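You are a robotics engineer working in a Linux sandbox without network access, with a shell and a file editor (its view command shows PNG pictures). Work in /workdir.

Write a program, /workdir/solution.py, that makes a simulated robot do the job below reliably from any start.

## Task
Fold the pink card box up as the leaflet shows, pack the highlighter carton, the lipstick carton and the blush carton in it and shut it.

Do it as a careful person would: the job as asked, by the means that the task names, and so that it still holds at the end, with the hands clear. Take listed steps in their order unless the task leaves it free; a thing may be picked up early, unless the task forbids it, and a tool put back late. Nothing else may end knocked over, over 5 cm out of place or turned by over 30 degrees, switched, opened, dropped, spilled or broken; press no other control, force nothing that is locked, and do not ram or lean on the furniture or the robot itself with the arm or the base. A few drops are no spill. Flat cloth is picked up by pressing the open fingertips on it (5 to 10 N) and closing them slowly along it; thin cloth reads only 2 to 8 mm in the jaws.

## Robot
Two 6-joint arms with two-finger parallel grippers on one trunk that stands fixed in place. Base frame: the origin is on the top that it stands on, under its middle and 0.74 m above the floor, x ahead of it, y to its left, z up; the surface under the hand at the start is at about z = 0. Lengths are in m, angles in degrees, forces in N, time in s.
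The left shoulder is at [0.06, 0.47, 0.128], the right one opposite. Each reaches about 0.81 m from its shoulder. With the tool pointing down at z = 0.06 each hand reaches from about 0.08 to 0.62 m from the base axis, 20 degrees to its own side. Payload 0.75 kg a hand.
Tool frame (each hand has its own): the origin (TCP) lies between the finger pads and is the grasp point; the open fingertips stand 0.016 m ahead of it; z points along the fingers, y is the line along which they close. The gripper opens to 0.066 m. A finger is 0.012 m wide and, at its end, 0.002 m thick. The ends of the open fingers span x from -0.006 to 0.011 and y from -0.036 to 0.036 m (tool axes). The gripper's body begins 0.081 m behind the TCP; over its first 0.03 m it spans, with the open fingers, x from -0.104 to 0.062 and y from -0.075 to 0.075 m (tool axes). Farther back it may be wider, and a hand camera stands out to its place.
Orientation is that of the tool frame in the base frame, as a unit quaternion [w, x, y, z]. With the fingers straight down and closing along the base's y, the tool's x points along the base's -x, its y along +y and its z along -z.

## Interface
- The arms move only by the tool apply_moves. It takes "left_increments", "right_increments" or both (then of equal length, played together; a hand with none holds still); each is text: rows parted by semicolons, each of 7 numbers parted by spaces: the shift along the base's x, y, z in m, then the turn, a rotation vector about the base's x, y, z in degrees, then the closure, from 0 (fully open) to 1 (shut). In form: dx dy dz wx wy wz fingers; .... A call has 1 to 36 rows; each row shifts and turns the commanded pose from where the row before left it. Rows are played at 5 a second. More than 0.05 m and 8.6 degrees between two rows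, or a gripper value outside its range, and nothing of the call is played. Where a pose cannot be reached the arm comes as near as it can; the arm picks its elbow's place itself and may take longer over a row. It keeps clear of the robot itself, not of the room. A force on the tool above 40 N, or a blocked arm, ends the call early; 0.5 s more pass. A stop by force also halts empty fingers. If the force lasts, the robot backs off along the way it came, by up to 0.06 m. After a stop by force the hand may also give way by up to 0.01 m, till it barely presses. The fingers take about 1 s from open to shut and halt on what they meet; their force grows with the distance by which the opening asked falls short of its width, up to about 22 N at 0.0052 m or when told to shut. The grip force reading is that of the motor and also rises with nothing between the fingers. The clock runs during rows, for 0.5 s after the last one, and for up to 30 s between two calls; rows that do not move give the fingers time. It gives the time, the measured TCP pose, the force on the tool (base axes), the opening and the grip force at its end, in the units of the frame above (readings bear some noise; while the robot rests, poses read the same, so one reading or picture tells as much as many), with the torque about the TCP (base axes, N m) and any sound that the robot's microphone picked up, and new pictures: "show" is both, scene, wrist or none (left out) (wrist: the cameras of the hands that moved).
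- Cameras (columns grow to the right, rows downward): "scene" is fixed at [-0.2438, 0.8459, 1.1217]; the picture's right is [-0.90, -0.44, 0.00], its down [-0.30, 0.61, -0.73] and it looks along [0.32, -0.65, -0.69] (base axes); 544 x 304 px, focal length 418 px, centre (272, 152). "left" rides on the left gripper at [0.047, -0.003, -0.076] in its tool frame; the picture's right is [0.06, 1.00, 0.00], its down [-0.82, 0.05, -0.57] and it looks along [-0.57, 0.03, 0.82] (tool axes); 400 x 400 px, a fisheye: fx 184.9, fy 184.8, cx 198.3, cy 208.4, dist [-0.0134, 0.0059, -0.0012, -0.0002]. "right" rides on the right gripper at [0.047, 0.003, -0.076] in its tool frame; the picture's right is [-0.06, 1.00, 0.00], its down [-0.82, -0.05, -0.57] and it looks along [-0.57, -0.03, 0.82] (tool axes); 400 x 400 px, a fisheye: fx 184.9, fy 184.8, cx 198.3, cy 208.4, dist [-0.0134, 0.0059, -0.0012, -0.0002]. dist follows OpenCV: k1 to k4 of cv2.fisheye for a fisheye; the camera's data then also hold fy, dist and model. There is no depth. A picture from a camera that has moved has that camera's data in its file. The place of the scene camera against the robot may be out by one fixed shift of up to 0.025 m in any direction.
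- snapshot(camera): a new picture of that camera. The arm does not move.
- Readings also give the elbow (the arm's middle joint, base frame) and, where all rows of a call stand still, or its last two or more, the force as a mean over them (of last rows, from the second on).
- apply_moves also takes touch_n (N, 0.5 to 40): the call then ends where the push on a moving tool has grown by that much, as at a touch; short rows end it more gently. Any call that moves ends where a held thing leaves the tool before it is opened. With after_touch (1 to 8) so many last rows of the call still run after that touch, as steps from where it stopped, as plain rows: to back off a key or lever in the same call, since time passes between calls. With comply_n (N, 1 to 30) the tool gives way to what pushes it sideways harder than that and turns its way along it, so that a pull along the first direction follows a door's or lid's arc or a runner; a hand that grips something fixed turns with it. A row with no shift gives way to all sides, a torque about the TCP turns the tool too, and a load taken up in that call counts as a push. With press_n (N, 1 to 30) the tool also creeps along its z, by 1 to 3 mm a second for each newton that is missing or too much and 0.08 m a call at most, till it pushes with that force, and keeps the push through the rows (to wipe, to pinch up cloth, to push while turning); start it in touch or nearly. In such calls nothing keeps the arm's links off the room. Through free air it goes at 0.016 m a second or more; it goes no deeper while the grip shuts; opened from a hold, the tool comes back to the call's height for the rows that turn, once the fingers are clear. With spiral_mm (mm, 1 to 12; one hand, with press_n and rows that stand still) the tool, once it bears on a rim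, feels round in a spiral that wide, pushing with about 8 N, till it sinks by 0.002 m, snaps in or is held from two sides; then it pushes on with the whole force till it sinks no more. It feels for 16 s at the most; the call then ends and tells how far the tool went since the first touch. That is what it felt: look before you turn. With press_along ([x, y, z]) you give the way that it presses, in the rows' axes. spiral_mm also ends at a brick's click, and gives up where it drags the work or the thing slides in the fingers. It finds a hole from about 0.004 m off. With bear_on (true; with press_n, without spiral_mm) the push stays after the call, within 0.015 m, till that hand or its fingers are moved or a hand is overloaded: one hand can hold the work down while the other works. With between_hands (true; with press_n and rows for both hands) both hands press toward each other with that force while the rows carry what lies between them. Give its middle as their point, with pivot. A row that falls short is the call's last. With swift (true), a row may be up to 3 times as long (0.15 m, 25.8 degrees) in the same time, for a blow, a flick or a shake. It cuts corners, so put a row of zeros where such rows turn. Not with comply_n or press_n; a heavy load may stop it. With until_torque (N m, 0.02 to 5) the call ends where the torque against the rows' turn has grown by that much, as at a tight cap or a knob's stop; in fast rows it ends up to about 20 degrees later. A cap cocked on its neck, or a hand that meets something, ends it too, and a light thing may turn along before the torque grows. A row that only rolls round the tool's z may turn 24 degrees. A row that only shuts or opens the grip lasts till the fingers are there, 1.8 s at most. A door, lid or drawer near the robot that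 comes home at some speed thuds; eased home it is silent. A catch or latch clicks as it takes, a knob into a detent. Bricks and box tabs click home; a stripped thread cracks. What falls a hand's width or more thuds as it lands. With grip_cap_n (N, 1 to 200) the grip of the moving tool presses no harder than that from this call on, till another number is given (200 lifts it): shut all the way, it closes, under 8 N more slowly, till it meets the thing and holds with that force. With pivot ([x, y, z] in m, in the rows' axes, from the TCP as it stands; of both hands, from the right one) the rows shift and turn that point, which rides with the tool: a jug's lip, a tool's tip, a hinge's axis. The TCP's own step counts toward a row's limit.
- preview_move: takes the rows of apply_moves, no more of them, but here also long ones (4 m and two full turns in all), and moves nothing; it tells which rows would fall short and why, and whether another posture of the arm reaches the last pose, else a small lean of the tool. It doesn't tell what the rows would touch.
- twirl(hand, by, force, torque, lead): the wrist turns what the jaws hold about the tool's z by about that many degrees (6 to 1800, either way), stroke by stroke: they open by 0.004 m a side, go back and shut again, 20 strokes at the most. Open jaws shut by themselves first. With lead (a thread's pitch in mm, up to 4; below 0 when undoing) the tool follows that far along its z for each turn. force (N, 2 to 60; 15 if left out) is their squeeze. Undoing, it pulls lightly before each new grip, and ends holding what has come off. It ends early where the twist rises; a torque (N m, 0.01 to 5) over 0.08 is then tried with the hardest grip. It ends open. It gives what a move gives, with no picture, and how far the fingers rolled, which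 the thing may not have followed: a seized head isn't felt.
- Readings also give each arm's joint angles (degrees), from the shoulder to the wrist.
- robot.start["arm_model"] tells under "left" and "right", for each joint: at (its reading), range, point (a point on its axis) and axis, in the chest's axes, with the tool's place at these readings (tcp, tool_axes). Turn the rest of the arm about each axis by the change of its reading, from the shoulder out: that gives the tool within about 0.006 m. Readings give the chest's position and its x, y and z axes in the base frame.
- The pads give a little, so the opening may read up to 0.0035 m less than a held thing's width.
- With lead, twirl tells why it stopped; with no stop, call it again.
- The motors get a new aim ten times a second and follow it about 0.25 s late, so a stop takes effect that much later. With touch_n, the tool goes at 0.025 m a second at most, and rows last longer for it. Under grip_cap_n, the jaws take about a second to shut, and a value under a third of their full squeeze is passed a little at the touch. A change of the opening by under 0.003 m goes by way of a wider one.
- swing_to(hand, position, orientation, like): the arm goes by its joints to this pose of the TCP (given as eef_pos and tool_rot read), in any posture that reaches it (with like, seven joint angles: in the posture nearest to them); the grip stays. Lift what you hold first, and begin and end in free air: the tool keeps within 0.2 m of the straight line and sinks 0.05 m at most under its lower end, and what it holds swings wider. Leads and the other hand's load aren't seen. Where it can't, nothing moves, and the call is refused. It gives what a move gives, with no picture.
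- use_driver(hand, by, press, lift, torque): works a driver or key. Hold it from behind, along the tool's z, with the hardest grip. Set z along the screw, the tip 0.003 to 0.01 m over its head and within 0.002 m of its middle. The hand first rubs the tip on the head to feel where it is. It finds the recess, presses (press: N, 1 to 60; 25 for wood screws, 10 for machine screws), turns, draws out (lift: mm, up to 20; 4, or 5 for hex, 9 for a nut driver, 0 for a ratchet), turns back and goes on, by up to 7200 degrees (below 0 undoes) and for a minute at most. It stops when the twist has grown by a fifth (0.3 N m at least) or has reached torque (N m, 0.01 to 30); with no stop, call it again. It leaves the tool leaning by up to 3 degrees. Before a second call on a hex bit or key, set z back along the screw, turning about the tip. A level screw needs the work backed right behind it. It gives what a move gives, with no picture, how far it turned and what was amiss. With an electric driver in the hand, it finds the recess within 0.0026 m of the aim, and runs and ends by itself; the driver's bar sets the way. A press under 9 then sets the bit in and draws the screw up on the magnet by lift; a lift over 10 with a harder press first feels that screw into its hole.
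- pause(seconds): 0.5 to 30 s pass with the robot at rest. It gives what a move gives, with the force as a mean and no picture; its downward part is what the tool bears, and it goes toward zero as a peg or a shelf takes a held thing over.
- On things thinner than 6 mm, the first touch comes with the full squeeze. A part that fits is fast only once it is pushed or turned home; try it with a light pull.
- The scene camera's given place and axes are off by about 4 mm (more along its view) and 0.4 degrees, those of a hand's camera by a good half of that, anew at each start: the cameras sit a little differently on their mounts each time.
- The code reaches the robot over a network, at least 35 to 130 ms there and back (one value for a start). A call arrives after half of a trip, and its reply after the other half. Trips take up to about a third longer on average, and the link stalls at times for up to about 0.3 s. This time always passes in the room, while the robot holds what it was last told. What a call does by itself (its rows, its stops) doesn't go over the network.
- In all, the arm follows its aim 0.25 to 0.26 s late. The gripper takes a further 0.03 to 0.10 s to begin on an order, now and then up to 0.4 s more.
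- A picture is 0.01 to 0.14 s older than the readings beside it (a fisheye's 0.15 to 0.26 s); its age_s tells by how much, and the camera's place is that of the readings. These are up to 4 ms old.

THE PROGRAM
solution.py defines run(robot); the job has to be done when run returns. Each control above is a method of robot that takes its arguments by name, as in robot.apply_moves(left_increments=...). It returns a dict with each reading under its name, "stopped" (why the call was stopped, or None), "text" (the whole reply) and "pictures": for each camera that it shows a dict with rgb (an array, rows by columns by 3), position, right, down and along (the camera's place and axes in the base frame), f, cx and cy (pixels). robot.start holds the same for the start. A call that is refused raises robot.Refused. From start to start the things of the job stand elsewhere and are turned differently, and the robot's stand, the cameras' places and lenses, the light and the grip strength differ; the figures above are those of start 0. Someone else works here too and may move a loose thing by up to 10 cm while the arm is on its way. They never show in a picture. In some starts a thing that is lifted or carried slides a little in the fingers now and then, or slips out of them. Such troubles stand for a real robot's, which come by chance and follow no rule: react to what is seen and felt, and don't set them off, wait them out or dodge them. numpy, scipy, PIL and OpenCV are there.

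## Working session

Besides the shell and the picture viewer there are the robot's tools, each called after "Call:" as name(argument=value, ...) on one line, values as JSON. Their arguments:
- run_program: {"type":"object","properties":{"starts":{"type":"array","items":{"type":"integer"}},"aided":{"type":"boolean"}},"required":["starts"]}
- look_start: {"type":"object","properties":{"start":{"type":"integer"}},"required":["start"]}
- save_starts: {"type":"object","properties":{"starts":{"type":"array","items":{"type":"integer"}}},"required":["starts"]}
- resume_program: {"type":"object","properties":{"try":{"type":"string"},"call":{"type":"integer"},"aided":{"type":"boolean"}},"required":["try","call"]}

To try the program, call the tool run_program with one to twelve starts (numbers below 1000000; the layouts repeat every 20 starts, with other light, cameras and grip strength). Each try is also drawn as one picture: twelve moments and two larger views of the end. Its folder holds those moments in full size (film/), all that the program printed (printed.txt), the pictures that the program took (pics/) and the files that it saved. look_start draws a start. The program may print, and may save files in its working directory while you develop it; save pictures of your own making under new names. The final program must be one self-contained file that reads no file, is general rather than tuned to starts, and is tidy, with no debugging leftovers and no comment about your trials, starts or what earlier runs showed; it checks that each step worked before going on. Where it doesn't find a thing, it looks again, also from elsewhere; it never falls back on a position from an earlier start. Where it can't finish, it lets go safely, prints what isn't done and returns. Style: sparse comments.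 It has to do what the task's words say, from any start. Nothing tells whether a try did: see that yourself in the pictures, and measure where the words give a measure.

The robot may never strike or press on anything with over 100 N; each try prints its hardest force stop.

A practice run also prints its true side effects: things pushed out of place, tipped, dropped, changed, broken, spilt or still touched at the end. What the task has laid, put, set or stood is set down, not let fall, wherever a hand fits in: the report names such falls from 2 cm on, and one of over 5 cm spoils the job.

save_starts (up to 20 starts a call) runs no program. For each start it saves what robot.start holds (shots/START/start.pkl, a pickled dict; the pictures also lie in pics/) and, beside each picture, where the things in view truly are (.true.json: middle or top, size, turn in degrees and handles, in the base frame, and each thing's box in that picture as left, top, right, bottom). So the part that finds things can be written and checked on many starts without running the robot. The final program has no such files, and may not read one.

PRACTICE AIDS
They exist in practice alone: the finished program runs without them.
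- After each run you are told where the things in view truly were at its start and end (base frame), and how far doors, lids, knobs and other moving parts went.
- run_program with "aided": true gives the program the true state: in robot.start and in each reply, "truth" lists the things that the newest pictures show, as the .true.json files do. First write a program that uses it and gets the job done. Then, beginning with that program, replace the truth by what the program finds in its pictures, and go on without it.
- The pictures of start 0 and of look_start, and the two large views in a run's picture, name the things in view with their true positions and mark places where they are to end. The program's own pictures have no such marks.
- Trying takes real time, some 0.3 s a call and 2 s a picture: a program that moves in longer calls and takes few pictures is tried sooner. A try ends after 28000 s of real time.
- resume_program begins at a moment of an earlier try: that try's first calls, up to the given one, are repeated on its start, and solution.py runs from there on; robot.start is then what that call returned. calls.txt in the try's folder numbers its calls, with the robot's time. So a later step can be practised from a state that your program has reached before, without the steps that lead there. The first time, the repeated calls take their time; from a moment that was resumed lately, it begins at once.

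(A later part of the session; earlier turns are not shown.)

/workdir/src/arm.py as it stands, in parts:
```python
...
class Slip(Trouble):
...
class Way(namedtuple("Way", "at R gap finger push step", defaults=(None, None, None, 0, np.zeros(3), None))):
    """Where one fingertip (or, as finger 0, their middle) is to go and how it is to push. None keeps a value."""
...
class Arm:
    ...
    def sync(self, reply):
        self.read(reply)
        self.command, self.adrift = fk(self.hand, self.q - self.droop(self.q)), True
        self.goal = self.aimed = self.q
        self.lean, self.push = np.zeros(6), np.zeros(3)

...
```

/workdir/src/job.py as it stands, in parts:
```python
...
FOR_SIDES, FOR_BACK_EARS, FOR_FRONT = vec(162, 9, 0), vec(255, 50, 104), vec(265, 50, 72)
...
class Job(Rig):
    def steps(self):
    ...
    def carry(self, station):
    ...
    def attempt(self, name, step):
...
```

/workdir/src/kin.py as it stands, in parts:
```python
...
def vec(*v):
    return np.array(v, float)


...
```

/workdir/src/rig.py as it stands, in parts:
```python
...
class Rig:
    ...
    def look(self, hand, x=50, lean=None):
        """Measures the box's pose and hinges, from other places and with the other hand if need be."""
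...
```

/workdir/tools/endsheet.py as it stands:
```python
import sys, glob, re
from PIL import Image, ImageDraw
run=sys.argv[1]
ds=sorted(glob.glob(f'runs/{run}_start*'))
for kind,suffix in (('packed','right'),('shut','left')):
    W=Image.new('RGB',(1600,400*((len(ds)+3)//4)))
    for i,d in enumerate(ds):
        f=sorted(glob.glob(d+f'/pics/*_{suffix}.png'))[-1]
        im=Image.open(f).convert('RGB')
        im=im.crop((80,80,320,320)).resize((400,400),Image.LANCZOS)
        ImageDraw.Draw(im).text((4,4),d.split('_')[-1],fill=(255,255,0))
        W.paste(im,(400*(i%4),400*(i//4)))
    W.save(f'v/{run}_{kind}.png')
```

```bash
cd /workdir && cat exp/inj.py | head -50; cat > exp/h1.py <<'E'

def main(job,steps):
    job.carry(FOR_FRONT+vec(-5,-3,-3.2)); job.look('right',0)
    go=job.go; once=[1]
    def slipgo(hand,*ways,**k):
        if hand=='left' and len(ways)==19 and once:
            once.pop(); go(hand,*ways[:7]); go('left',Way(gap=12),rest=2)
            for a in job.arms.values(): a.sync(job.reply)
            raise Slip('injected')
        go(hand,*ways,**k)
    job.go=slipgo
    print('ALL DONE' if job.attempt(*steps[5]) else 'NOT DONE')
E
./mk 054_start542:122 h1
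```

```text
def main(job,steps):
    _p=Rig.go; seen={}
    def go(s,*a,**o):
        t=sys._getframe(1).f_code.co_name; _p(s,*a,**o); seen[t]=seen.get(t,0)+1
        if INJ and (t,seen[t])==INJ[0]: INJ.pop(0); seen.clear(); raise Trouble('emulated')
    Rig.go=go
    print("ALL DONE" if all(job.attempt(*s) for s in steps[FIRST:LAST]) else "NOT DONE")
INJ=[('roll_front',5),('lock_front',2)]
steps 5 None
```

Call:
resume_program(try="054_start542", call=122, aided=true)

```text
start 542: the program crashed; ended at 557 s after 62 calls; force stops 0; side effects: none; picture: runs/055_start542/film.png
truly, at the start (base frame, m): pink card box middle [0.192, -0.033, 0.001], turned -98.0 degrees; highlighter carton middle [0.066, -0.263, 0.017], turned -83.0 degrees; pink card box inside top [0.194, -0.034, 0.003], turned -98.0 degrees; lipstick carton middle [0.154, -0.261, 0.019], turned -94.0 degrees; blush carton middle [0.242, -0.259, 0.017], turned -97.0 degrees; white wash cloth middle [0.305, -0.442, 0.019], its own corners [[0.378, -0.394, 0.003], [0.371, -0.505, 0.003], [0.236, -0.401, 0.003], [0.378, -0.367, 0.013]], 36% lying open; narrow work board middle [0.154, -0.261, 0.004], turned -89.0 degrees; pink card box right lid wing middle [0.358, -0.165, 0.001], turned to 0.0 degrees (shut 90.0, open 0.0); pink card box right back ear middle [0.266, -0.162, 0.001], turned to 0.0 degrees (shut 90.0, open 0.0); white tray middle [0.125, -0.662, 0.018], turned -90.0 degrees; pink card box right side middle [0.176, -0.15, 0.001], turned to -0.0 degrees (shut 90.0, open 0.0); lilac tray middle [0.44, -0.705, 0.018], turned -90.0 degrees
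truly, at the end (base frame, m): pink card box middle [0.264, 0.049, 0.001], turned -19.0 degrees; highlighter carton middle [0.066, -0.263, 0.017], turned -83.0 degrees; pink card box inside top [0.264, 0.05, 0.003], turned -19.0 degrees; lipstick carton middle [0.154, -0.261, 0.019], turned -94.0 degrees; blush carton middle [0.242, -0.259, 0.017], turned -97.0 degrees; pink card box left lid wing middle [0.222, 0.257, 0.001], turned to 0.1 degrees (shut 90.0, open 0.0); pink card box lid flap middle [0.349, 0.298, 0.002], turned to 0.7 degrees (shut 90.0, open 0.0); pink card box lid middle [0.322, 0.219, 0.001], turned to -0.1 degrees (shut 90.0, open 0.0); narrow work board middle [0.154, -0.261, 0.004], turned -89.0 degrees; pink card box left back ear middle [0.226, 0.131, 0.027], turned to 86.0 degrees (shut 90.0, open 0.0); white wash cloth middle [0.305, -0.442, 0.019], its own corners [[0.378, -0.394, 0.003], [0.371, -0.505, 0.003], [0.236, -0.401, 0.003], [0.378, -0.367, 0.013]], 36% lying open; pink card box back wall middle [0.294, 0.136, 0.001], turned to 0.1 degrees (shut 90.0, open 0.0); pink card box right back ear middle [0.344, 0.09, 0.028], turned to 85.8 degrees (shut 90.0, open 0.0); pink card box right lid wing middle [0.424, 0.187, 0.001], turned to 0.3 degrees (shut 90.0, open 0.0); pink card box left side middle [0.178, 0.079, 0.028], turned to 90.1 degrees (shut 90.0, open 0.0); pink card box right front ear middle [0.302, -0.031, 0.028], turned to 89.6 degrees (shut 90.0, open 0.0)
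truly, parts that move: pink card box right lid wing turns from 90 (shut) to 0 (open) degrees: 0 at the start, 0 to 0.4 on the way, 0.3 at the end; pink card box right back ear turns from 90 (shut) to 0 (open) degrees: 0 at the start, -80.4 to 160.7 on the way, 85.8 at the end; pink card box right side turns from 90 (shut) to 0 (open) degrees: -0 at the start, -0 to 163.5 on the way, 89.8 at the end; pink card box right front ear turns from 90 (shut) to 0 (open) degrees: -0 at the start, -79.8 to 163.2 on the way, 89.6 at the end; pink card box back wall turns from 90 (shut) to 0 (open) degrees: -0 at the start, -1.3 to 0.6 on the way, 0.1 at the end; pink card box lid turns from 90 (shut) to 0 (open) degrees: -0 at the start, -0.2 to 0.2 on the way, -0.1 at the end; pink card box lid flap turns from 90 (shut) to 0 (open) degrees: 0 at the start, 0 to 0.8 on the way, 0.7 at the end; pink card box front wall turns from 90 (shut) to 0 (open) degrees: -0 at the start, -0.1 to 90.5 on the way, 89.5 at the end
4] o1.4  
#159 slipgo |r[-187 -22 17] e[-1. 0.1 -0.9] F[-5 1 2]  
#160 slipgo |r[-180 -21 14] e[0.3 0.7 0.1] F[-4 1 2]  
#161 slipgo |r[-153 -26 50] e[-0.3 -3.8 0.4] F[-6 -2 -1]  pink(264 50 1 72/0) iw=8 wt=8 fw=29
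#162 slipgo |r[-115 -25 82] e[0.5 -2.7 1.4] F[-9 -1 3]  iw=13 wt=14 fw=49 lfe=88
#163 slipgo |r[-69 -22 93] e[-0.2 -0.1 1.4] F[-8 -1 -1]  iw=6 wt=7 fw=82 rfe=89 lfe=89 rs=88
#164 slipgo |r[-59 -21 87] e[1.9 0.9 3.1] F[-5 1 0]  fw=90
#165 slipgo |r[-35 -22 80] e[1.4 -0.4 3.9] F[-9 1 2]  pink(266 52 1 73/0) iw=13 wt=34
#166 slipgo |r[-22 -22 57] e[1.6 -0.2 3.2] F[-5 0 1]  wt=77
#167 slipgo |r[-25 -22 44] e[-0.1 -0. 2.3] F[2 0 6]  wt=98 iw=15 fw=88 rs=90
#168 slipgo |r[-29 -20 36] e[0.4 1.6 3.2] F[1 -1 6]  pink(264 49 1 71/0) iw=26
#169 slipgo |r[-36 -21 26] e[1.6 1.3 2.9] F[5 -1 4]  iw=44
#170 slipgo |r[-35 -21 15] e[3.5 0.8 5.8] F[-7 1 2]  iw=52
#171 slipgo |r[-59 -23 16] e[3.6 -0.8 6.7] F[10 0 4] o7.3  pink(265 51 1 72/0) iw=108 fw=90 wt=72
#172 slipgo |r[-59 -23 16] e[3.7 -0.7 6.5] F[10 -1 5] o7.0  
#173 slipgo |r[-59 -23 16] e[3.7 -0.6 7.5] F[0 0 14] o7.0  
#174 slipgo |r[-59 -23 15] e[3.7 -0.6 7.4] F[5 1 19] o7.0  
#175 slipgo |r[-59 -23 15] e[3.6 -0.5 6.7] F[5 -1 24] o7.0  iw=100 wt=81
#176 slipgo |r[-59 -22 15] e[3.5 -0.4 6.5] F[-1 0 22] o7.0  iw=98 wt=83
#177 slipgo |r[-61 -21 15] e[1.8 0.6 3.7] F[-1 0 -3] o7.0 ['heard: click, click'] pink(264 49 1 71/0)
#178 slipgo |r[-60 -22 15] e[2.1 0.2 4.3] F[0 0 -2]  iw=96
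#179 slipgo |r[-60 -22 17] e[2.3 0.1 5.8] F[-1 0 -1]  
#180 park |r[-311 -102 170] e[0.4 -0.1 -0. ] F[5 -3 1]  
#181 slipgo |l[24 90 32] e[-0.7 -0.5 0.9] F[-1 0 -3]  
#182 park |l[220 78 170] e[1.1 0.4 0.1] F[-1 -1 -2]  
#183 slipgo |r[-30 -52 175] e[-1.2 0.9 1.4] F[-9 1 -3]  
  find_box [263.7  49.4  71.2] err [-0.3  0.4  0.2] share 0.99 rs=88(90) rbe=88(86) rfe=91(90) ls=89(90) lbe=88(86) lfe=91(90) fw=89(90) wt=75(83) iw=96(96)
#184 park |r[-311 -104 169] e[0.8 -1.8 -1.2] F[4 -1 1]  
== -> True
ALL DONE
Traceback (most recent call last):
  File "solution.py", line 1363, in run
    finally: pickle.dump(D.log,open('log.pkl','wb')); print('t=%.0f real %.0f'%(job.reply['time'],_time.time()-D.t0)+'\n'*2500)
             ~~~~~~~~~~~^^^^^^^^^^^^^^^^^^^^^^^^^^^^
AttributeError: Can't get local object 'main.<locals>.slipgo'
```

```bash
cd /workdir && grep -v '^$' runs/055_start542/printed.txt | head -46 | cut -c1-200; ./mk final && cp solution.py keep/final_056.py && rm -rf keep/src_056 && cp -r src keep/src_056 && awk 'length>120' solution.py | wc -l; ./py tools/endsheet.py 053
```

```text
#123 grip |l[1 92 82] e[1.2 0.5 -0.5] F[5 3 -1]  
  outline_share 0.70
#124 grip |l[1 91 30] e[0.9 -0.4 -1.7] F[-1 0 3] o1.4  
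#125 carry |l[0 90 31] e[0.3 -1.3 -1.4] F[-6 -4 -1] o1.4  pink(262 46 1 69/0)
#126 carry |l[1 91 30] e[0.8 -0.1 -2.1] F[-4 -3 -2]  
#127 park |l[217 82 171] e[0.1 -2.1 0.9] F[-2 -5 1]  
#128 shoot |r[-29 -53 177] e[0. 1.1 3.7] F[-9 1 -3]  
  find_box [261.5  46.1  69. ] err [-0.5  0.1 -0. ] share 0.97 rs=88(89) rbe=88(86) rfe=91(87) ls=89(90) lbe=88(86) lfe=91(86) fw=0(0) wt=0(0) iw=0(0)
#129 park |r[-304 -118 171] e[0.4 -0.1 1. ] F[4 -1 1]  
== 5 rolling over and locking the front wall t=417
#130 grip |l[37 91 78] e[-0.6 0.2 -1.9] F[3 3 0]  
  outline_share 0.94
#131 slipgo |l[25 93 29] e[0.8 2.1 -2.1] F[0 -1 3] o1.4  pink(260 46 1 69/0)
#132 hold |r[-96 0 73] e[-0.8 0.3 0.2] F[0 0 2]  
#133 hold |r[-95.7 1.3 5.5] e[-0.7 1.3 2.5] F[-6 -1 20]  
#134 slipgo |l[9 93 60] e[1.3 1.9 -1.1] F[6 4 -4] o1.4  pink(259 42 25 69/21) fw=21
#135 slipgo |l[8 92 62] e[0.1 0.6 0.3] F[4 3 -1]  pink(260 46 2 69/1) fw=1
While rolling over and locking the front wall: injected
#136 slipgo |l[7 91 62] e[-0.7 -0.4 0.6] F[4 3 -1]  
#137 park |l[215 85 168] e[-3.1 -0.4 -2.3] F[-2 -5 1]  
#138 swing_home  
#139 slipgo |r[-92.6 -9. 7.4] e[2.9 -10.2 2. ] F[-2 -3 18]  
#140 park |r[-313 -116 151] e[-8.1 -0.5 -18.6] F[5 -2 1]  pink(251 39 1 68/0)
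#141 swing_home  
== 5 rolling over and locking the front wall t=451
#142 slipgo |r[-27 -53 171] e[1.9 0.8 -1.9] F[-9 1 -3]  fw=3
  find_box [251.1  39.2  67.8] err [ 0.1  0.2 -0.2] share 0.99 rs=88(89) rbe=88(86) rfe=91(87) ls=89(90) lbe=88(86) lfe=91(85) fw=0(3) wt=0(1) iw=9(0)
#143 park |r[-304 -117 167] e[1. -1.1 -2.9] F[4 -3 1]  
#144 grip |l[1 92 81] e[0.9 1.3 -1.4] F[5 3 -1]  
  outline_share 0.75
#145 slipgo |l[0 92 30] e[0.3 0.7 -1.8] F[-1 -1 3] o1.4  
#146 slipgo |l[-1 92 30] e[-1.4 1.1 -2.1] F[-6 -4 2] o1.4  pink(264 47 1 71/0)
#147 slipgo |l[1 91 29] e[1. -0.1 -3. ] F[-4 -2 1]  
#148 park |l[217 76 169] e[0.2 0.3 -0.9] F[-3 -5 1]  
#149 slipgo |r[-30 -51 174] e[-0.3 1.8 0.2] F[-9 2 -3]  
  find_box [263.5  47.9  71.3] err [-0.5  0.9  0.3] share 0.98 rs=88(89) rbe=88(86) rfe=91(87) ls=89(90) lbe=88(86) lfe=91(85) fw=0(3) wt=0(1) iw=9(0)
#150 park |r[-317 -98 171] e[-2.1 -0.4 1. ] F[5 -3 1]  
#151 grip |l[37 90 79] e[-0.5 -1.1 -1. ] F[3 3 0]  
  outline_share 0.96
#152 slipgo |l[25 94 29] e[0.1 3.5 -2.1] F[0 0 2] o1.4  pink(261 48 1 71/0)
#153 hold |r[-96 2 72] e[-1.4 1.8 -1.4] F[1 -1 2]  
#154 hold |r[-94.7 3. 5.6] e[0.3 3. 2.6] F[-2 0 19]  fw=-0
#155 slipgo |l[12 94 55] e[0.5 2.9 -1. ] F[-5 -3 -1] o1.4  pink(260 45 21 71/18) fw=18
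#156 slipgo |r[-126 0 68] e[-1.4 -0.4 -1.6] F[7 0 -1]  pink(261 45 21 71/17)
#157 slipgo |l[25 92 30] e[0.2 0.9 -1.1] F[-5 -4 -2] o1.4  pink(263 47 2 71/0) fw=16
#158 slipgo |l[25 92 29] e[0.5 0.8 -2.1] F[-1 0 4] o1.4  
0
```

Call:
run_program(starts=[802,826,847,869,890,911,933,956,977,998,1022,1040])

```text
start 802: the program ran to its end; ended at 940 s after 388 calls; force stops 0; side effects: none; picture: runs/056_start802/film.png
truly, at the start (base frame, m): pink card box middle [0.192, -0.033, 0.001], turned -98.0 degrees; highlighter carton middle [0.066, -0.263, 0.017], turned -83.0 degrees; pink card box inside top [0.194, -0.034, 0.003], turned -98.0 degrees; lipstick carton middle [0.154, -0.261, 0.019], turned -94.0 degrees; blush carton middle [0.242, -0.259, 0.017], turned -97.0 degrees; white wash cloth middle [0.305, -0.442, 0.019], its own corners [[0.378, -0.394, 0.003], [0.371, -0.505, 0.003], [0.236, -0.401, 0.003], [0.378, -0.367, 0.013]], 36% lying open; lilac tray middle [0.44, -0.705, 0.018], turned -90.0 degrees; white tray middle [0.125, -0.662, 0.018], turned -90.0 degrees; narrow work board middle [0.154, -0.261, 0.004], turned -89.0 degrees; pink card box right lid wing middle [0.358, -0.165, 0.001], turned to 0.0 degrees (shut 90.0, open 0.0); pink card box right back ear middle [0.266, -0.162, 0.001], turned to 0.0 degrees (shut 90.0, open 0.0)
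truly, at the end (base frame, m): pink card box inside top [0.24, 0.023, 0.003], turned -10.0 degrees; narrow work board middle [0.154, -0.261, 0.004], turned -89.0 degrees; white wash cloth middle [0.305, -0.442, 0.019], its own corners [[0.378, -0.394, 0.003], [0.371, -0.505, 0.003], [0.236, -0.401, 0.003], [0.378, -0.367, 0.013]], 36% lying open; pink card box back wall middle [0.251, 0.087, 0.028], turned to 87.6 degrees (shut 90.0, open 0.0); pink card box wall top middle [0.23, -0.041, 0.054], turned to 84.0 degrees (shut 90.0, open 0.0); pink card box lid middle [0.241, 0.027, 0.054], turned to 92.3 degrees (shut 90.0, open 0.0); pink card box front wall middle [0.229, -0.044, 0.028], turned to 89.5 degrees (shut 90.0, open 0.0); pink card box inner wall middle [0.23, -0.038, 0.029], turned to 95.2 degrees (shut 90.0, open 0.0); pink card box lid flap middle [0.231, -0.034, 0.032], turned to 87.5 degrees (shut 90.0, open 0.0); pink card box left lid wing middle [0.154, 0.039, 0.034], turned to 88.9 degrees (shut 90.0, open 0.0); pink card box left side middle [0.15, 0.036, 0.028], turned to 89.9 degrees (shut 90.0, open 0.0); pink card box right side middle [0.33, 0.006, 0.028], turned to 89.6 degrees (shut 90.0, open 0.0); box leaflet middle [0.591, -0.028, 0.133], turned -86.0 degrees
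truly, parts that move: pink card box right lid wing turns from 90 (shut) to 0 (open) degrees: 0 at the start, 0 to 171.7 on the way, 89.3 at the end; pink card box right back ear turns from 90 (shut) to 0 (open) degrees: 0 at the start, -80.4 to 161.8 on the way, 89.5 at the end; pink card box left side turns from 90 (shut) to 0 (open) degrees: -0 at the start, -0 to 163.4 on the way, 89.9 at the end; pink card box left back ear turns from 90 (shut) to 0 (open) degrees: 0 at the start, -80.4 to 162.1 on the way, 89.5 at the end; pink card box left front ear turns from 90 (shut) to 0 (open) degrees: -0 at the start, -79.5 to 162.6 on the way, 89.6 at the end; pink card box left lid wing turns from 90 (shut) to 0 (open) degrees: 0 at the start, 0 to 171.4 on the way, 88.9 at the end; pink card box back wall turns from 90 (shut) to 0 (open) degrees: -0 at the start, -1.2 to 87.6 on the way, 87.6 at the end; pink card box front wall turns from 90 (shut) to 0 (open) degrees: -0 at the start, -0.1 to 90.5 on the way, 89.5 at the end
The box is folded, packed and shut.

start 826: the program ran to its end; ended at 963 s after 386 calls; force stops 0; side effects: none; picture: runs/056_start826/film.png
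truly, at the start (base frame, m): pink card box middle [0.191, -0.034, 0.001], turned -85.0 degrees; highlighter carton middle [0.19, -0.258, 0.017], turned -78.0 degrees; pink card box inside top [0.192, -0.034, 0.003], turned -85.0 degrees; lipstick carton middle [0.278, -0.248, 0.019], turned -89.0 degrees; blush carton middle [0.365, -0.239, 0.017], turned -92.0 degrees; white wash cloth middle [0.305, -0.442, 0.019], its own corners [[0.378, -0.394, 0.003], [0.371, -0.505, 0.003], [0.236, -0.401, 0.003], [0.378, -0.367, 0.013]], 36% lying open; narrow work board middle [0.278, -0.248, 0.004], turned -84.0 degrees; pink card box right back ear middle [0.292, -0.143, 0.001], turned to 0.0 degrees (shut 90.0, open 0.0); pink card box right side middle [0.201, -0.151, 0.001], turned to -0.0 degrees (shut 90.0, open 0.0); pink card box right lid wing middle [0.382, -0.125, 0.001], turned to 0.0 degrees (shut 90.0, open 0.0); pink card box right front ear middle [0.109, -0.158, 0.001], turned to -0.0 degrees (shut 90.0, open 0.0); pink card box back wall middle [0.283, -0.026, 0.001], turned to -0.0 degrees (shut 90.0, open 0.0); pink card box lid middle [0.37, -0.019, 0.001], turned to -0.0 degrees (shut 90.0, open 0.0); white tray middle [0.125, -0.662, 0.018], turned -90.0 degrees; pink card box front wall middle [0.099, -0.041, 0.001], turned to -0.0 degrees (shut 90.0, open 0.0); pink card box lid flap middle [0.453, -0.012, 0.001], turned to 0.0 degrees (shut 90.0, open 0.0)
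truly, at the end (base frame, m): pink card box inside top [0.24, 0.025, 0.003], turned -9.0 degrees; narrow work board middle [0.278, -0.248, 0.004], turned -84.0 degrees; white wash cloth middle [0.305, -0.442, 0.019], its own corners [[0.378, -0.394, 0.003], [0.371, -0.505, 0.003], [0.236, -0.401, 0.003], [0.378, -0.367, 0.013]], 36% lying open; pink card box back wall middle [0.25, 0.089, 0.028], turned to 87.7 degrees (shut 90.0, open 0.0); pink card box wall top middle [0.23, -0.039, 0.054], turned to 83.6 degrees (shut 90.0, open 0.0); pink card box lid middle [0.241, 0.03, 0.053], turned to 93.2 degrees (shut 90.0, open 0.0); pink card box front wall middle [0.229, -0.041, 0.028], turned to 89.5 degrees (shut 90.0, open 0.0); pink card box inner wall middle [0.23, -0.035, 0.029], turned to 95.5 degrees (shut 90.0, open 0.0); pink card box lid flap middle [0.231, -0.031, 0.03], turned to 86.6 degrees (shut 90.0, open 0.0); pink card box left lid wing middle [0.154, 0.041, 0.033], turned to 89.6 degrees (shut 90.0, open 0.0); pink card box left side middle [0.15, 0.038, 0.028], turned to 90.1 degrees (shut 90.0, open 0.0); pink card box right side middle [0.33, 0.009, 0.028], turned to 89.9 degrees (shut 90.0, open 0.0); box leaflet middle [0.584, 0.01, 0.133], turned -86.0 degrees
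truly, parts that move: pink card box right back ear turns from 90 (shut) to 0 (open) degrees: 0 at the start, -80.4 to 161.7 on the way, 89.5 at the end; pink card box right side turns from 90 (shut) to 0 (open) degrees: -0 at the start, -0 to 163.5 on the way, 89.9 at the end; pink card box right lid wing turns from 90 (shut) to 0 (open) degrees: 0 at the start, 0 to 171.8 on the way, 89.9 at the end; pink card box right front ear turns from 90 (shut) to 0 (open) degrees: -0 at the start, -79.8 to 162.6 on the way, 89.6 at the end; pink card box back wall turns from 90 (shut) to 0 (open) degrees: -0 at the start, -1.2 to 87.7 on the way, 87.7 at the end; pink card box lid turns from 90 (shut) to 0 (open) degrees: -0 at the start, -5.7 to 93.2 on the way, 93.2 at the end; pink card box front wall turns from 90 (shut) to 0 (open) degrees: -0 at the start, -0.1 to 90.5 on the way, 89.5 at the end; pink card box lid flap turns from 90 (shut) to 0 (open) degrees: 0 at the start, 0 to 100.6 on the way, 86.6 at the end
The box is folded, packed and shut.

start 847: the program ran to its end; ended at 979 s after 396 calls; force stops 0; side effects: none; picture: runs/056_start847/film.png
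truly, at the start (base frame, m): pink card box middle [0.16, -0.064, 0.001], turned -104.0 degrees; highlighter carton middle [0.029, -0.314, 0.017], turned -88.0 degrees; pink card box inside top [0.162, -0.064, 0.003], turned -104.0 degrees; lipstick carton middle [0.117, -0.32, 0.019], turned -99.0 degrees; blush carton middle [0.205, -0.326, 0.017], turned -102.0 degrees; white wash cloth middle [0.305, -0.492, 0.019], its own corners [[0.377, -0.445, 0.003], [0.37, -0.555, 0.003], [0.236, -0.451, 0.003], [0.378, -0.417, 0.013]], 36% lying open; pink card box right lid wing middle [0.311, -0.212, 0.001], turned to 0.0 degrees (shut 90.0, open 0.0); narrow work board middle [0.117, -0.32, 0.004], turned -94.0 degrees; pink card box right back ear middle [0.22, -0.2, 0.001], turned to 0.0 degrees (shut 90.0, open 0.0); pink card box lid flap middle [0.415, -0.128, 0.001], turned to 0.0 degrees (shut 90.0, open 0.0); pink card box right side middle [0.131, -0.178, 0.001], turned to -0.0 degrees (shut 90.0, open 0.0); pink card box lid middle [0.334, -0.108, 0.001], turned to -0.0 degrees (shut 90.0, open 0.0); lilac tray middle [0.44, -0.755, 0.018], turned -90.0 degrees; white tray middle [0.125, -0.712, 0.018], turned -90.0 degrees; pink card box back wall middle [0.25, -0.086, 0.001], turned to -0.0 degrees (shut 90.0, open 0.0)
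truly, at the end (base frame, m): pink card box inside top [0.239, 0.027, 0.003], turned -9.0 degrees; narrow work board middle [0.117, -0.32, 0.004], turned -94.0 degrees; pink card box back wall middle [0.25, 0.091, 0.028], turned to 87.5 degrees (shut 90.0, open 0.0); white wash cloth middle [0.305, -0.492, 0.019], its own corners [[0.377, -0.445, 0.003], [0.37, -0.555, 0.003], [0.236, -0.451, 0.003], [0.378, -0.417, 0.013]], 36% lying open; pink card box lid middle [0.24, 0.032, 0.055], turned to 90.9 degrees (shut 90.0, open 0.0); pink card box wall top middle [0.229, -0.037, 0.054], turned to 83.5 degrees (shut 90.0, open 0.0); pink card box front wall middle [0.228, -0.04, 0.028], turned to 89.5 degrees (shut 90.0, open 0.0); pink card box lid flap middle [0.23, -0.03, 0.035], turned to 88.7 degrees (shut 90.0, open 0.0); pink card box inner wall middle [0.229, -0.034, 0.029], turned to 95.6 degrees (shut 90.0, open 0.0); pink card box left lid wing middle [0.153, 0.042, 0.036], turned to 89.0 degrees (shut 90.0, open 0.0); pink card box left side middle [0.149, 0.04, 0.028], turned to 90.0 degrees (shut 90.0, open 0.0); pink card box right side middle [0.329, 0.011, 0.028], turned to 89.9 degrees (shut 90.0, open 0.0); box leaflet middle [0.582, -0.026, 0.133], turned -91.0 degrees
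truly, parts that move: pink card box right lid wing turns from 90 (shut) to 0 (open) degrees: 0 at the start, 0 to 172 on the way, 89.4 at the end; pink card box right back ear turns from 90 (shut) to 0 (open) degrees: 0 at the start, -80.4 to 162.8 on the way, 89.5 at the end; pink card box lid flap turns from 90 (shut) to 0 (open) degrees: 0 at the start, 0 to 104.6 on the way, 88.7 at the end; pink card box right side turns from 90 (shut) to 0 (open) degrees: -0 at the start, -0 to 163.5 on the way, 89.9 at the end; pink card box lid turns from 90 (shut) to 0 (open) degrees: -0 at the start, -2.1 to 90.9 on the way, 90.9 at the end; pink card box back wall turns from 90 (shut) to 0 (open) degrees: -0 at the start, -1.2 to 87.5 on the way, 87.5 at the end; pink card box right front ear turns from 90 (shut) to 0 (open) degrees: -0 at the start, -80 to 162.9 on the way, 89.6 at the end; pink card box left lid wing turns from 90 (shut) to 0 (open) degrees: 0 at the start, 0 to 172 on the way, 89 at the end
While packing the blush carton: the blush carton seems to have been moved
The box is folded, packed and shut.

start 869: the program ran to its end; ended at 980 s after 394 calls; force stops 0; side effects: none; picture: runs/056_start869/film.png
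truly, at the start (base frame, m): pink card box middle [0.143, 0.039, 0.001], turned -102.0 degrees; highlighter carton middle [0.057, -0.247, 0.017], turned -88.0 degrees; pink card box inside top [0.145, 0.039, 0.003], turned -102.0 degrees; lipstick carton middle [0.145, -0.253, 0.019], turned -99.0 degrees; blush carton middle [0.233, -0.259, 0.017], turned -102.0 degrees; white wash cloth middle [0.305, -0.442, 0.019], its own corners [[0.377, -0.395, 0.003], [0.37, -0.505, 0.003], [0.236, -0.401, 0.003], [0.378, -0.367, 0.013]], 36% lying open; narrow work board middle [0.145, -0.253, 0.004], turned -94.0 degrees; lilac tray middle [0.44, -0.705, 0.018], turned -90.0 degrees; white tray middle [0.125, -0.662, 0.018], turned -90.0 degrees; pink card box right lid wing middle [0.299, -0.104, 0.001], turned to 0.0 degrees (shut 90.0, open 0.0); pink card box left back ear middle [0.257, 0.134, 0.001], turned to 0.0 degrees (shut 90.0, open 0.0); pink card box left lid wing middle [0.344, 0.105, 0.001], turned to 0.0 degrees (shut 90.0, open 0.0); pink card box right back ear middle [0.208, -0.095, 0.001], turned to 0.0 degrees (shut 90.0, open 0.0)
truly, at the end (base frame, m): pink card box inside top [0.24, 0.025, 0.003], turned -9.0 degrees; narrow work board middle [0.145, -0.253, 0.004], turned -94.0 degrees; white wash cloth middle [0.305, -0.442, 0.019], its own corners [[0.377, -0.395, 0.003], [0.37, -0.505, 0.003], [0.236, -0.401, 0.003], [0.378, -0.367, 0.013]], 36% lying open; pink card box back wall middle [0.251, 0.09, 0.028], turned to 87.7 degrees (shut 90.0, open 0.0); pink card box wall top middle [0.23, -0.038, 0.054], turned to 83.5 degrees (shut 90.0, open 0.0); pink card box lid middle [0.241, 0.03, 0.053], turned to 92.8 degrees (shut 90.0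, open 0.0); pink card box front wall middle [0.23, -0.041, 0.028], turned to 89.5 degrees (shut 90.0, open 0.0); pink card box inner wall middle [0.231, -0.035, 0.029], turned to 95.7 degrees (shut 90.0, open 0.0); pink card box lid flap middle [0.231, -0.031, 0.031], turned to 87.0 degrees (shut 90.0, open 0.0); pink card box left lid wing middle [0.154, 0.041, 0.034], turned to 89.3 degrees (shut 90.0, open 0.0); pink card box left side middle [0.15, 0.038, 0.028], turned to 90.0 degrees (shut 90.0, open 0.0); pink card box right side middle [0.33, 0.009, 0.028], turned to 89.8 degrees (shut 90.0, open 0.0); box leaflet middle [0.581, -0.01, 0.133], turned -84.0 degrees
truly, parts that move: pink card box right lid wing turns from 90 (shut) to 0 (open) degrees: 0 at the start, 0 to 172 on the way, 91.2 at the end; pink card box left back ear turns from 90 (shut) to 0 (open) degrees: 0 at the start, -80.4 to 161.7 on the way, 89.5 at the end; pink card box left lid wing turns from 90 (shut) to 0 (open) degrees: 0 at the start, 0 to 172 on the way, 89.3 at the end; pink card box right back ear turns from 90 (shut) to 0 (open) degrees: 0 at the start, -80.4 to 162.1 on the way, 89.5 at the end; pink card box right side turns from 90 (shut) to 0 (open) degrees: -0 at the start, -0 to 163.4 on the way, 89.8 at the end; pink card box lid turns from 90 (shut) to 0 (open) degrees: -0 at the start, -3.4 to 92.9 on the way, 92.8 at the end; pink card box lid flap turns from 90 (shut) to 0 (open) degrees: 0 at the start, 0 to 104 on the way, 87 at the end; pink card box back wall turns from 90 (shut) to 0 (open) degrees: -0 at the start, -1.4 to 87.7 on the way, 87.7 at the end
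The box is folded, packed and shut.

start 890: the program ran to its end; ended at 1015 s after 426 calls; force stops 0; side effects: none; picture: runs/056_start890/film.png
truly, at the start (base frame, m): pink card box middle [0.186, -0.053, 0.001], turned -65.0 degrees; highlighter carton middle [0.291, -0.328, 0.017], turned 97.0 degrees; pink card box inside top [0.187, -0.052, 0.003], turned -65.0 degrees; lipstick carton middle [0.203, -0.33, 0.019], turned 86.0 degrees; blush carton middle [0.115, -0.332, 0.017], turned 83.0 degrees; white wash cloth middle [0.305, -0.492, 0.019], its own corners [[0.377, -0.445, 0.003], [0.37, -0.555, 0.003], [0.236, -0.451, 0.003], [0.378, -0.417, 0.013]], 36% lying open; narrow work board middle [0.203, -0.33, 0.004], turned 91.0 degrees; pink card box right side middle [0.236, -0.159, 0.001], turned to -0.0 degrees (shut 90.0, open 0.0); pink card box right back ear middle [0.319, -0.12, 0.001], turned to 0.0 degrees (shut 90.0, open 0.0); pink card box right front ear middle [0.153, -0.198, 0.001], turned to -0.0 degrees (shut 90.0, open 0.0); lilac tray middle [0.44, -0.755, 0.018], turned -90.0 degrees; pink card box right lid wing middle [0.397, -0.071, 0.001], turned to 0.0 degrees (shut 90.0, open 0.0); pink card box left lid wing middle [0.305, 0.122, 0.001], turned to 0.0 degrees (shut 90.0, open 0.0)
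truly, at the end (base frame, m): pink card box inside top [0.236, 0.02, 0.003], turned -10.0 degrees; narrow work board middle [0.203, -0.33, 0.004], turned 91.0 degrees; pink card box back wall middle [0.247, 0.084, 0.028], turned to 87.7 degrees (shut 90.0, open 0.0); pink card box wall top middle [0.225, -0.044, 0.054], turned to 83.6 degrees (shut 90.0, open 0.0); white wash cloth middle [0.305, -0.492, 0.019], its own corners [[0.377, -0.445, 0.003], [0.37, -0.555, 0.003], [0.236, -0.451, 0.003], [0.378, -0.417, 0.013]], 36% lying open; pink card box lid middle [0.237, 0.024, 0.053], turned to 93.0 degrees (shut 90.0, open 0.0); pink card box front wall middle [0.224, -0.047, 0.028], turned to 89.5 degrees (shut 90.0, open 0.0); pink card box inner wall middle [0.225, -0.041, 0.029], turned to 95.6 degrees (shut 90.0, open 0.0); pink card box lid flap middle [0.226, -0.037, 0.03], turned to 86.8 degrees (shut 90.0, open 0.0); pink card box left lid wing middle [0.15, 0.037, 0.033], turned to 89.2 degrees (shut 90.0, open 0.0); pink card box left side middle [0.146, 0.034, 0.028], turned to 89.9 degrees (shut 90.0, open 0.0); pink card box right side middle [0.326, 0.002, 0.028], turned to 89.7 degrees (shut 90.0, open 0.0); box leaflet middle [0.589, -0.044, 0.133], turned -96.0 degrees
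truly, parts that move: pink card box right side turns from 90 (shut) to 0 (open) degrees: -0 at the start, -0 to 163.3 on the way, 89.7 at the end; pink card box right back ear turns from 90 (shut) to 0 (open) degrees: 0 at the start, -80.4 to 162 on the way, 89.5 at the end; pink card box right front ear turns from 90 (shut) to 0 (open) degrees: -0 at the start, -79.4 to 163.4 on the way, 89.6 at the end; pink card box right lid wing turns from 90 (shut) to 0 (open) degrees: 0 at the start, 0 to 172 on the way, 90.2 at the end; pink card box left lid wing turns from 90 (shut) to 0 (open) degrees: 0 at the start, 0 to 172 on the way, 89.2 at the end; pink card box front wall turns from 90 (shut) to 0 (open) degrees: -0 at the start, -0.1 to 90.5 on the way, 89.5 at the end; pink card box wall top turns from 90 (shut) to 0 (open) degrees: -0 at the start, -0 to 98.3 on the way, 83.6 at the end; pink card box back wall turns from 90 (shut) to 0 (open) degrees: -0 at the start, -1.3 to 87.7 on the way, 87.7 at the end
The box is folded, packed and shut.

start 911: the program ran to its end; ended at 1042 s after 433 calls; force stops 0; side effects: none; picture: runs/056_start911/film.png
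truly, at the start (base frame, m): pink card box middle [0.183, -0.077, 0.001], turned -111.0 degrees; highlighter carton middle [0.045, -0.329, 0.017], turned -85.0 degrees; pink card box inside top [0.185, -0.078, 0.003], turned -111.0 degrees; lipstick carton middle [0.133, -0.331, 0.019], turned -96.0 degrees; blush carton middle [0.221, -0.333, 0.017], turned -99.0 degrees; white wash cloth middle [0.305, -0.492, 0.019], its own corners [[0.378, -0.444, 0.003], [0.371, -0.555, 0.003], [0.236, -0.451, 0.003], [0.378, -0.417, 0.013]], 36% lying open; pink card box right lid wing middle [0.316, -0.242, 0.001], turned to 0.0 degrees (shut 90.0, open 0.0); narrow work board middle [0.133, -0.331, 0.004], turned -91.0 degrees; pink card box right back ear middle [0.227, -0.22, 0.001], turned to 0.0 degrees (shut 90.0, open 0.0); pink card box right side middle [0.141, -0.187, 0.001], turned to -0.0 degrees (shut 90.0, open 0.0); pink card box lid middle [0.351, -0.142, 0.001], turned to -0.0 degrees (shut 90.0, open 0.0); pink card box lid flap middle [0.429, -0.171, 0.001], turned to 0.0 degrees (shut 90.0, open 0.0); pink card box back wall middle [0.269, -0.11, 0.001], turned to -0.0 degrees (shut 90.0, open 0.0)
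truly, at the end (base frame, m): pink card box inside top [0.239, 0.029, 0.003], turned -8.0 degrees; narrow work board middle [0.133, -0.331, 0.004], turned -91.0 degrees; pink card box back wall middle [0.248, 0.093, 0.028], turned to 87.8 degrees (shut 90.0, open 0.0); pink card box wall top middle [0.229, -0.035, 0.054], turned to 84.3 degrees (shut 90.0, open 0.0); white wash cloth middle [0.305, -0.492, 0.019], its own corners [[0.378, -0.444, 0.003], [0.371, -0.555, 0.003], [0.236, -0.451, 0.003], [0.378, -0.417, 0.013]], 36% lying open; pink card box lid middle [0.239, 0.033, 0.051], turned to 94.6 degrees (shut 90.0, open 0.0); pink card box front wall middle [0.229, -0.038, 0.028], turned to 89.5 degrees (shut 90.0, open 0.0); pink card box inner wall middle [0.23, -0.032, 0.029], turned to 94.9 degrees (shut 90.0, open 0.0); pink card box left lid wing middle [0.153, 0.044, 0.031], turned to 89.7 degrees (shut 90.0, open 0.0); pink card box left side middle [0.148, 0.041, 0.028], turned to 90.1 degrees (shut 90.0, open 0.0); pink card box right side middle [0.329, 0.014, 0.028], turned to 89.6 degrees (shut 90.0, open 0.0); box leaflet middle [0.587, -0.108, 0.133], turned -87.0 degrees
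truly, parts that move: pink card box right lid wing turns from 90 (shut) to 0 (open) degrees: 0 at the start, 0 to 172 on the way, 89.4 at the end; pink card box right back ear turns from 90 (shut) to 0 (open) degrees: 0 at the start, -80.4 to 162.3 on the way, 89.5 at the end; pink card box right side turns from 90 (shut) to 0 (open) degrees: -0 at the start, -0 to 163.4 on the way, 89.6 at the end; pink card box lid turns from 90 (shut) to 0 (open) degrees: -0 at the start, -0.8 to 94.6 on the way, 94.6 at the end; pink card box lid flap turns from 90 (shut) to 0 (open) degrees: 0 at the start, 0 to 106.4 on the way, 85.2 at the end; pink card box back wall turns from 90 (shut) to 0 (open) degrees: -0 at the start, -1.3 to 87.8 on the way, 87.8 at the end; pink card box right front ear turns from 90 (shut) to 0 (open) degrees: -0 at the start, -79.5 to 163.5 on the way, 89.6 at the end; pink card box left lid wing turns from 90 (shut) to 0 (open) degrees: 0 at the start, 0 to 172 on the way, 89.7 at the end
The box is folded, packed and shut.

start 933: the program ran to its end; ended at 1013 s after 414 calls; force stops 0; side effects: none; picture: runs/056_start933/film.png
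truly, at the start (base frame, m): pink card box middle [0.19, -0.024, 0.001], turned -108.0 degrees; highlighter carton middle [0.206, -0.323, 0.017], turned -86.0 degrees; pink card box inside top [0.191, -0.025, 0.003], turned -108.0 degrees; lipstick carton middle [0.294, -0.327, 0.019], turned -97.0 degrees; blush carton middle [0.382, -0.33, 0.017], turned -100.0 degrees; pink card box back wall middle [0.277, -0.053, 0.001], turned to -0.0 degrees (shut 90.0, open 0.0); pink card box left back ear middle [0.313, 0.058, 0.001], turned to 0.0 degrees (shut 90.0, open 0.0); pink card box lid middle [0.36, -0.081, 0.001], turned to -0.0 degrees (shut 90.0, open 0.0); pink card box left lid wing middle [0.397, 0.019, 0.001], turned to 0.0 degrees (shut 90.0, open 0.0); pink card box left side middle [0.227, 0.087, 0.001], turned to -0.0 degrees (shut 90.0, open 0.0); pink card box right back ear middle [0.239, -0.164, 0.001], turned to 0.0 degrees (shut 90.0, open 0.0); pink card box lid flap middle [0.439, -0.107, 0.001], turned to 0.0 degrees (shut 90.0, open 0.0); pink card box right lid wing middle [0.329, -0.183, 0.001], turned to 0.0 degrees (shut 90.0, open 0.0); pink card box front wall middle [0.102, 0.005, 0.001], turned to -0.0 degrees (shut 90.0, open 0.0); pink card box right side middle [0.152, -0.136, 0.001], turned to -0.0 degrees (shut 90.0, open 0.0); pink card box left front ear middle [0.139, 0.116, 0.001], turned to -0.0 degrees (shut 90.0, open 0.0)
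truly, at the end (base frame, m): pink card box inside top [0.241, 0.018, 0.003], turned -10.0 degrees; narrow work board middle [0.294, -0.326, 0.004], turned -92.0 degrees; pink card box back wall middle [0.252, 0.083, 0.028], turned to 87.7 degrees (shut 90.0, open 0.0); white wash cloth middle [0.305, -0.492, 0.019], its own corners [[0.377, -0.445, 0.003], [0.37, -0.555, 0.003], [0.236, -0.451, 0.003], [0.378, -0.417, 0.013]], 36% lying open; pink card box wall top middle [0.23, -0.045, 0.054], turned to 83.6 degrees (shut 90.0, open 0.0); pink card box lid middle [0.242, 0.023, 0.053], turned to 92.7 degrees (shut 90.0, open 0.0); pink card box front wall middle [0.23, -0.048, 0.028], turned to 89.5 degrees (shut 90.0, open 0.0); pink card box inner wall middle [0.231, -0.042, 0.029], turned to 95.5 degrees (shut 90.0, open 0.0); pink card box lid flap middle [0.231, -0.038, 0.031], turned to 87.1 degrees (shut 90.0, open 0.0); pink card box left lid wing middle [0.155, 0.035, 0.034], turned to 88.6 degrees (shut 90.0, open 0.0); pink card box left side middle [0.151, 0.033, 0.028], turned to 89.9 degrees (shut 90.0, open 0.0); pink card box right side middle [0.331, 0.001, 0.028], turned to 89.7 degrees (shut 90.0, open 0.0); box leaflet middle [0.582, -0.014, 0.133], turned -87.0 degrees
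truly, parts that move: pink card box back wall turns from 90 (shut) to 0 (open) degrees: -0 at the start, -1.2 to 87.7 on the way, 87.7 at the end; pink card box left back ear turns from 90 (shut) to 0 (open) degrees: 0 at the start, -80.4 to 162.2 on the way, 89.5 at the end; pink card box lid turns from 90 (shut) to 0 (open) degrees: -0 at the start, -2 to 92.7 on the way, 92.7 at the end; pink card box left lid wing turns from 90 (shut) to 0 (open) degrees: 0 at the start, 0 to 169.9 on the way, 88.6 at the end; pink card box left side turns from 90 (shut) to 0 (open) degrees: -0 at the start, -0.1 to 163.5 on the way, 89.9 at the end; pink card box right back ear turns from 90 (shut) to 0 (open) degrees: 0 at the start, -80.4 to 162.2 on the way, 89.5 at the end; pink card box lid flap turns from 90 (shut) to 0 (open) degrees: 0 at the start, 0 to 105.2 on the way, 87.1 at the end; pink card box right lid wing turns from 90 (shut) to 0 (open) degrees: 0 at the start, 0 to 172 on the way, 90.7 at the end
While packing the highlighter carton: stopped in row 5 (right hand): the held thing left the tool; the commanded pose is now the measured one
The box is folded, packed and shut.

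start 956: the program ran to its end; ended at 937 s after 392 calls; force stops 0; side effects: none; picture: runs/056_start956/film.png
truly, at the start (base frame, m): pink card box middle [0.166, -0.055, 0.001], turned -100.0 degrees; highlighter carton middle [0.082, -0.3, 0.017], turned -82.0 degrees; pink card box inside top [0.167, -0.055, 0.003], turned -100.0 degrees; lipstick carton middle [0.17, -0.296, 0.019], turned -93.0 degrees; blush carton middle [0.258, -0.292, 0.017], turned -96.0 degrees; narrow work board middle [0.17, -0.296, 0.004], turned -88.0 degrees; white wash cloth middle [0.305, -0.492, 0.019], its own corners [[0.378, -0.444, 0.003], [0.371, -0.555, 0.003], [0.236, -0.451, 0.003], [0.378, -0.417, 0.013]], 36% lying open; pink card box right back ear middle [0.234, -0.186, 0.001], turned to 0.0 degrees (shut 90.0, open 0.0); pink card box right lid wing middle [0.326, -0.193, 0.001], turned to 0.0 degrees (shut 90.0, open 0.0); pink card box right side middle [0.144, -0.17, 0.001], turned to -0.0 degrees (shut 90.0, open 0.0); pink card box lid middle [0.342, -0.087, 0.001], turned to -0.0 degrees (shut 90.0, open 0.0); pink card box back wall middle [0.256, -0.071, 0.001], turned to -0.0 degrees (shut 90.0, open 0.0); pink card box right front ear middle [0.054, -0.154, 0.001], turned to -0.0 degrees (shut 90.0, open 0.0); pink card box lid flap middle [0.424, -0.102, 0.001], turned to 0.0 degrees (shut 90.0, open 0.0)
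truly, at the end (base frame, m): pink card box inside top [0.247, 0.023, 0.003], turned -10.0 degrees; narrow work board middle [0.17, -0.296, 0.004], turned -88.0 degrees; pink card box back wall middle [0.257, 0.088, 0.028], turned to 87.6 degrees (shut 90.0, open 0.0); white wash cloth middle [0.305, -0.492, 0.019], its own corners [[0.378, -0.444, 0.003], [0.371, -0.555, 0.003], [0.236, -0.451, 0.003], [0.378, -0.417, 0.013]], 36% lying open; pink card box wall top middle [0.236, -0.04, 0.054], turned to 83.5 degrees (shut 90.0, open 0.0); pink card box lid middle [0.247, 0.028, 0.054], turned to 92.2 degrees (shut 90.0, open 0.0); pink card box front wall middle [0.235, -0.043, 0.028], turned to 89.5 degrees (shut 90.0, open 0.0); pink card box inner wall middle [0.236, -0.037, 0.029], turned to 95.7 degrees (shut 90.0, open 0.0); pink card box lid flap middle [0.237, -0.033, 0.032], turned to 87.6 degrees (shut 90.0, open 0.0); pink card box left lid wing middle [0.16, 0.04, 0.034], turned to 88.8 degrees (shut 90.0, open 0.0); pink card box left side middle [0.156, 0.037, 0.028], turned to 89.8 degrees (shut 90.0, open 0.0); pink card box right side middle [0.336, 0.007, 0.028], turned to 89.4 degrees (shut 90.0, open 0.0); box leaflet middle [0.583, -0.066, 0.133], turned -84.0 degrees
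truly, parts that move: pink card box right back ear turns from 90 (shut) to 0 (open) degrees: 0 at the start, -80.4 to 162.7 on the way, 89.5 at the end; pink card box right lid wing turns from 90 (shut) to 0 (open) degrees: 0 at the start, 0 to 172 on the way, 89.8 at the end; pink card box right side turns from 90 (shut) to 0 (open) degrees: -0 at the start, -0 to 163.3 on the way, 89.4 at the end; pink card box lid turns from 90 (shut) to 0 (open) degrees: -0 at the start, -2.6 to 92.2 on the way, 92.2 at the end; pink card box back wall turns from 90 (shut) to 0 (open) degrees: -0 at the start, -1.3 to 87.6 on the way, 87.6 at the end; pink card box right front ear turns from 90 (shut) to 0 (open) degrees: -0 at the start, -79.5 to 163 on the way, 89.6 at the end; pink card box lid flap turns from 90 (shut) to 0 (open) degrees: 0 at the start, 0 to 107.3 on the way, 87.6 at the end; pink card box front wall turns from 90 (shut) to 0 (open) degrees: -0 at the start, -0.1 to 90.5 on the way, 89.5 at the end
The box is folded, packed and shut.

start 977: the program ran to its end; ended at 977 s after 392 calls; force stops 0; side effects: none; picture: runs/056_start977/film.png
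truly, at the start (base frame, m): pink card box middle [0.198, -0.055, 0.001], turned -82.0 degrees; highlighter carton middle [0.041, -0.322, 0.017], turned -76.0 degrees; pink card box inside top [0.199, -0.055, 0.003], turned -82.0 degrees; lipstick carton middle [0.128, -0.31, 0.019], turned -87.0 degrees; blush carton middle [0.215, -0.297, 0.017], turned -90.0 degrees; white wash cloth middle [0.305, -0.492, 0.019], its own corners [[0.377, -0.445, 0.003], [0.37, -0.555, 0.003], [0.236, -0.451, 0.003], [0.378, -0.417, 0.013]], 36% lying open; narrow work board middle [0.128, -0.31, 0.004], turned -82.0 degrees; pink card box right back ear middle [0.305, -0.158, 0.001], turned to 0.0 degrees (shut 90.0, open 0.0); pink card box right side middle [0.214, -0.172, 0.001], turned to -0.0 degrees (shut 90.0, open 0.0); pink card box right lid wing middle [0.394, -0.135, 0.001], turned to 0.0 degrees (shut 90.0, open 0.0); pink card box right front ear middle [0.123, -0.184, 0.001], turned to -0.0 degrees (shut 90.0, open 0.0); white tray middle [0.125, -0.712, 0.018], turned -90.0 degrees; lilac tray middle [0.44, -0.755, 0.018], turned -90.0 degrees
truly, at the end (base frame, m): pink card box inside top [0.239, 0.024, 0.003], turned -9.0 degrees; narrow work board middle [0.128, -0.309, 0.004], turned -82.0 degrees; pink card box back wall middle [0.249, 0.088, 0.028], turned to 87.6 degrees (shut 90.0, open 0.0); white wash cloth middle [0.305, -0.492, 0.019], its own corners [[0.377, -0.445, 0.003], [0.37, -0.555, 0.003], [0.236, -0.451, 0.003], [0.378, -0.417, 0.013]], 36% lying open; pink card box wall top middle [0.228, -0.04, 0.054], turned to 83.9 degrees (shut 90.0, open 0.0); pink card box lid middle [0.239, 0.029, 0.055], turned to 91.2 degrees (shut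 90.0, open 0.0); pink card box front wall middle [0.228, -0.043, 0.028], turned to 89.5 degrees (shut 90.0, open 0.0); pink card box lid flap middle [0.229, -0.033, 0.034], turned to 88.5 degrees (shut 90.0, open 0.0); pink card box inner wall middle [0.229, -0.037, 0.029], turned to 95.2 degrees (shut 90.0, open 0.0); pink card box left lid wing middle [0.152, 0.039, 0.036], turned to 89.5 degrees (shut 90.0, open 0.0); pink card box left side middle [0.148, 0.037, 0.028], turned to 89.9 degrees (shut 90.0, open 0.0); pink card box right side middle [0.329, 0.008, 0.028], turned to 89.5 degrees (shut 90.0, open 0.0); box leaflet middle [0.586, 0.026, 0.133], turned -83.0 degrees
truly, parts that move: pink card box right back ear turns from 90 (shut) to 0 (open) degrees: 0 at the start, -80.4 to 160.9 on the way, 89.5 at the end; pink card box right side turns from 90 (shut) to 0 (open) degrees: -0 at the start, -0 to 163.5 on the way, 89.5 at the end; pink card box right lid wing turns from 90 (shut) to 0 (open) degrees: 0 at the start, 0 to 172 on the way, 90 at the end; pink card box right front ear turns from 90 (shut) to 0 (open) degrees: -0 at the start, -79.7 to 163.7 on the way, 89.6 at the end; pink card box back wall turns from 90 (shut) to 0 (open) degrees: -0 at the start, -1.2 to 87.6 on the way, 87.6 at the end; pink card box front wall turns from 90 (shut) to 0 (open) degrees: -0 at the start, -0.1 to 90.5 on the way, 89.5 at the end; pink card box lid turns from 90 (shut) to 0 (open) degrees: -0 at the start, -6.8 to 91.2 on the way, 91.2 at the end; pink card box wall top turns from 90 (shut) to 0 (open) degrees: -0 at the start, -0 to 98.5 on the way, 83.9 at the end
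The box is folded, packed and shut.

start 998: the program ran to its end; ended at 963 s after 406 calls; force stops 0; side effects: none; picture: runs/056_start998/film.png
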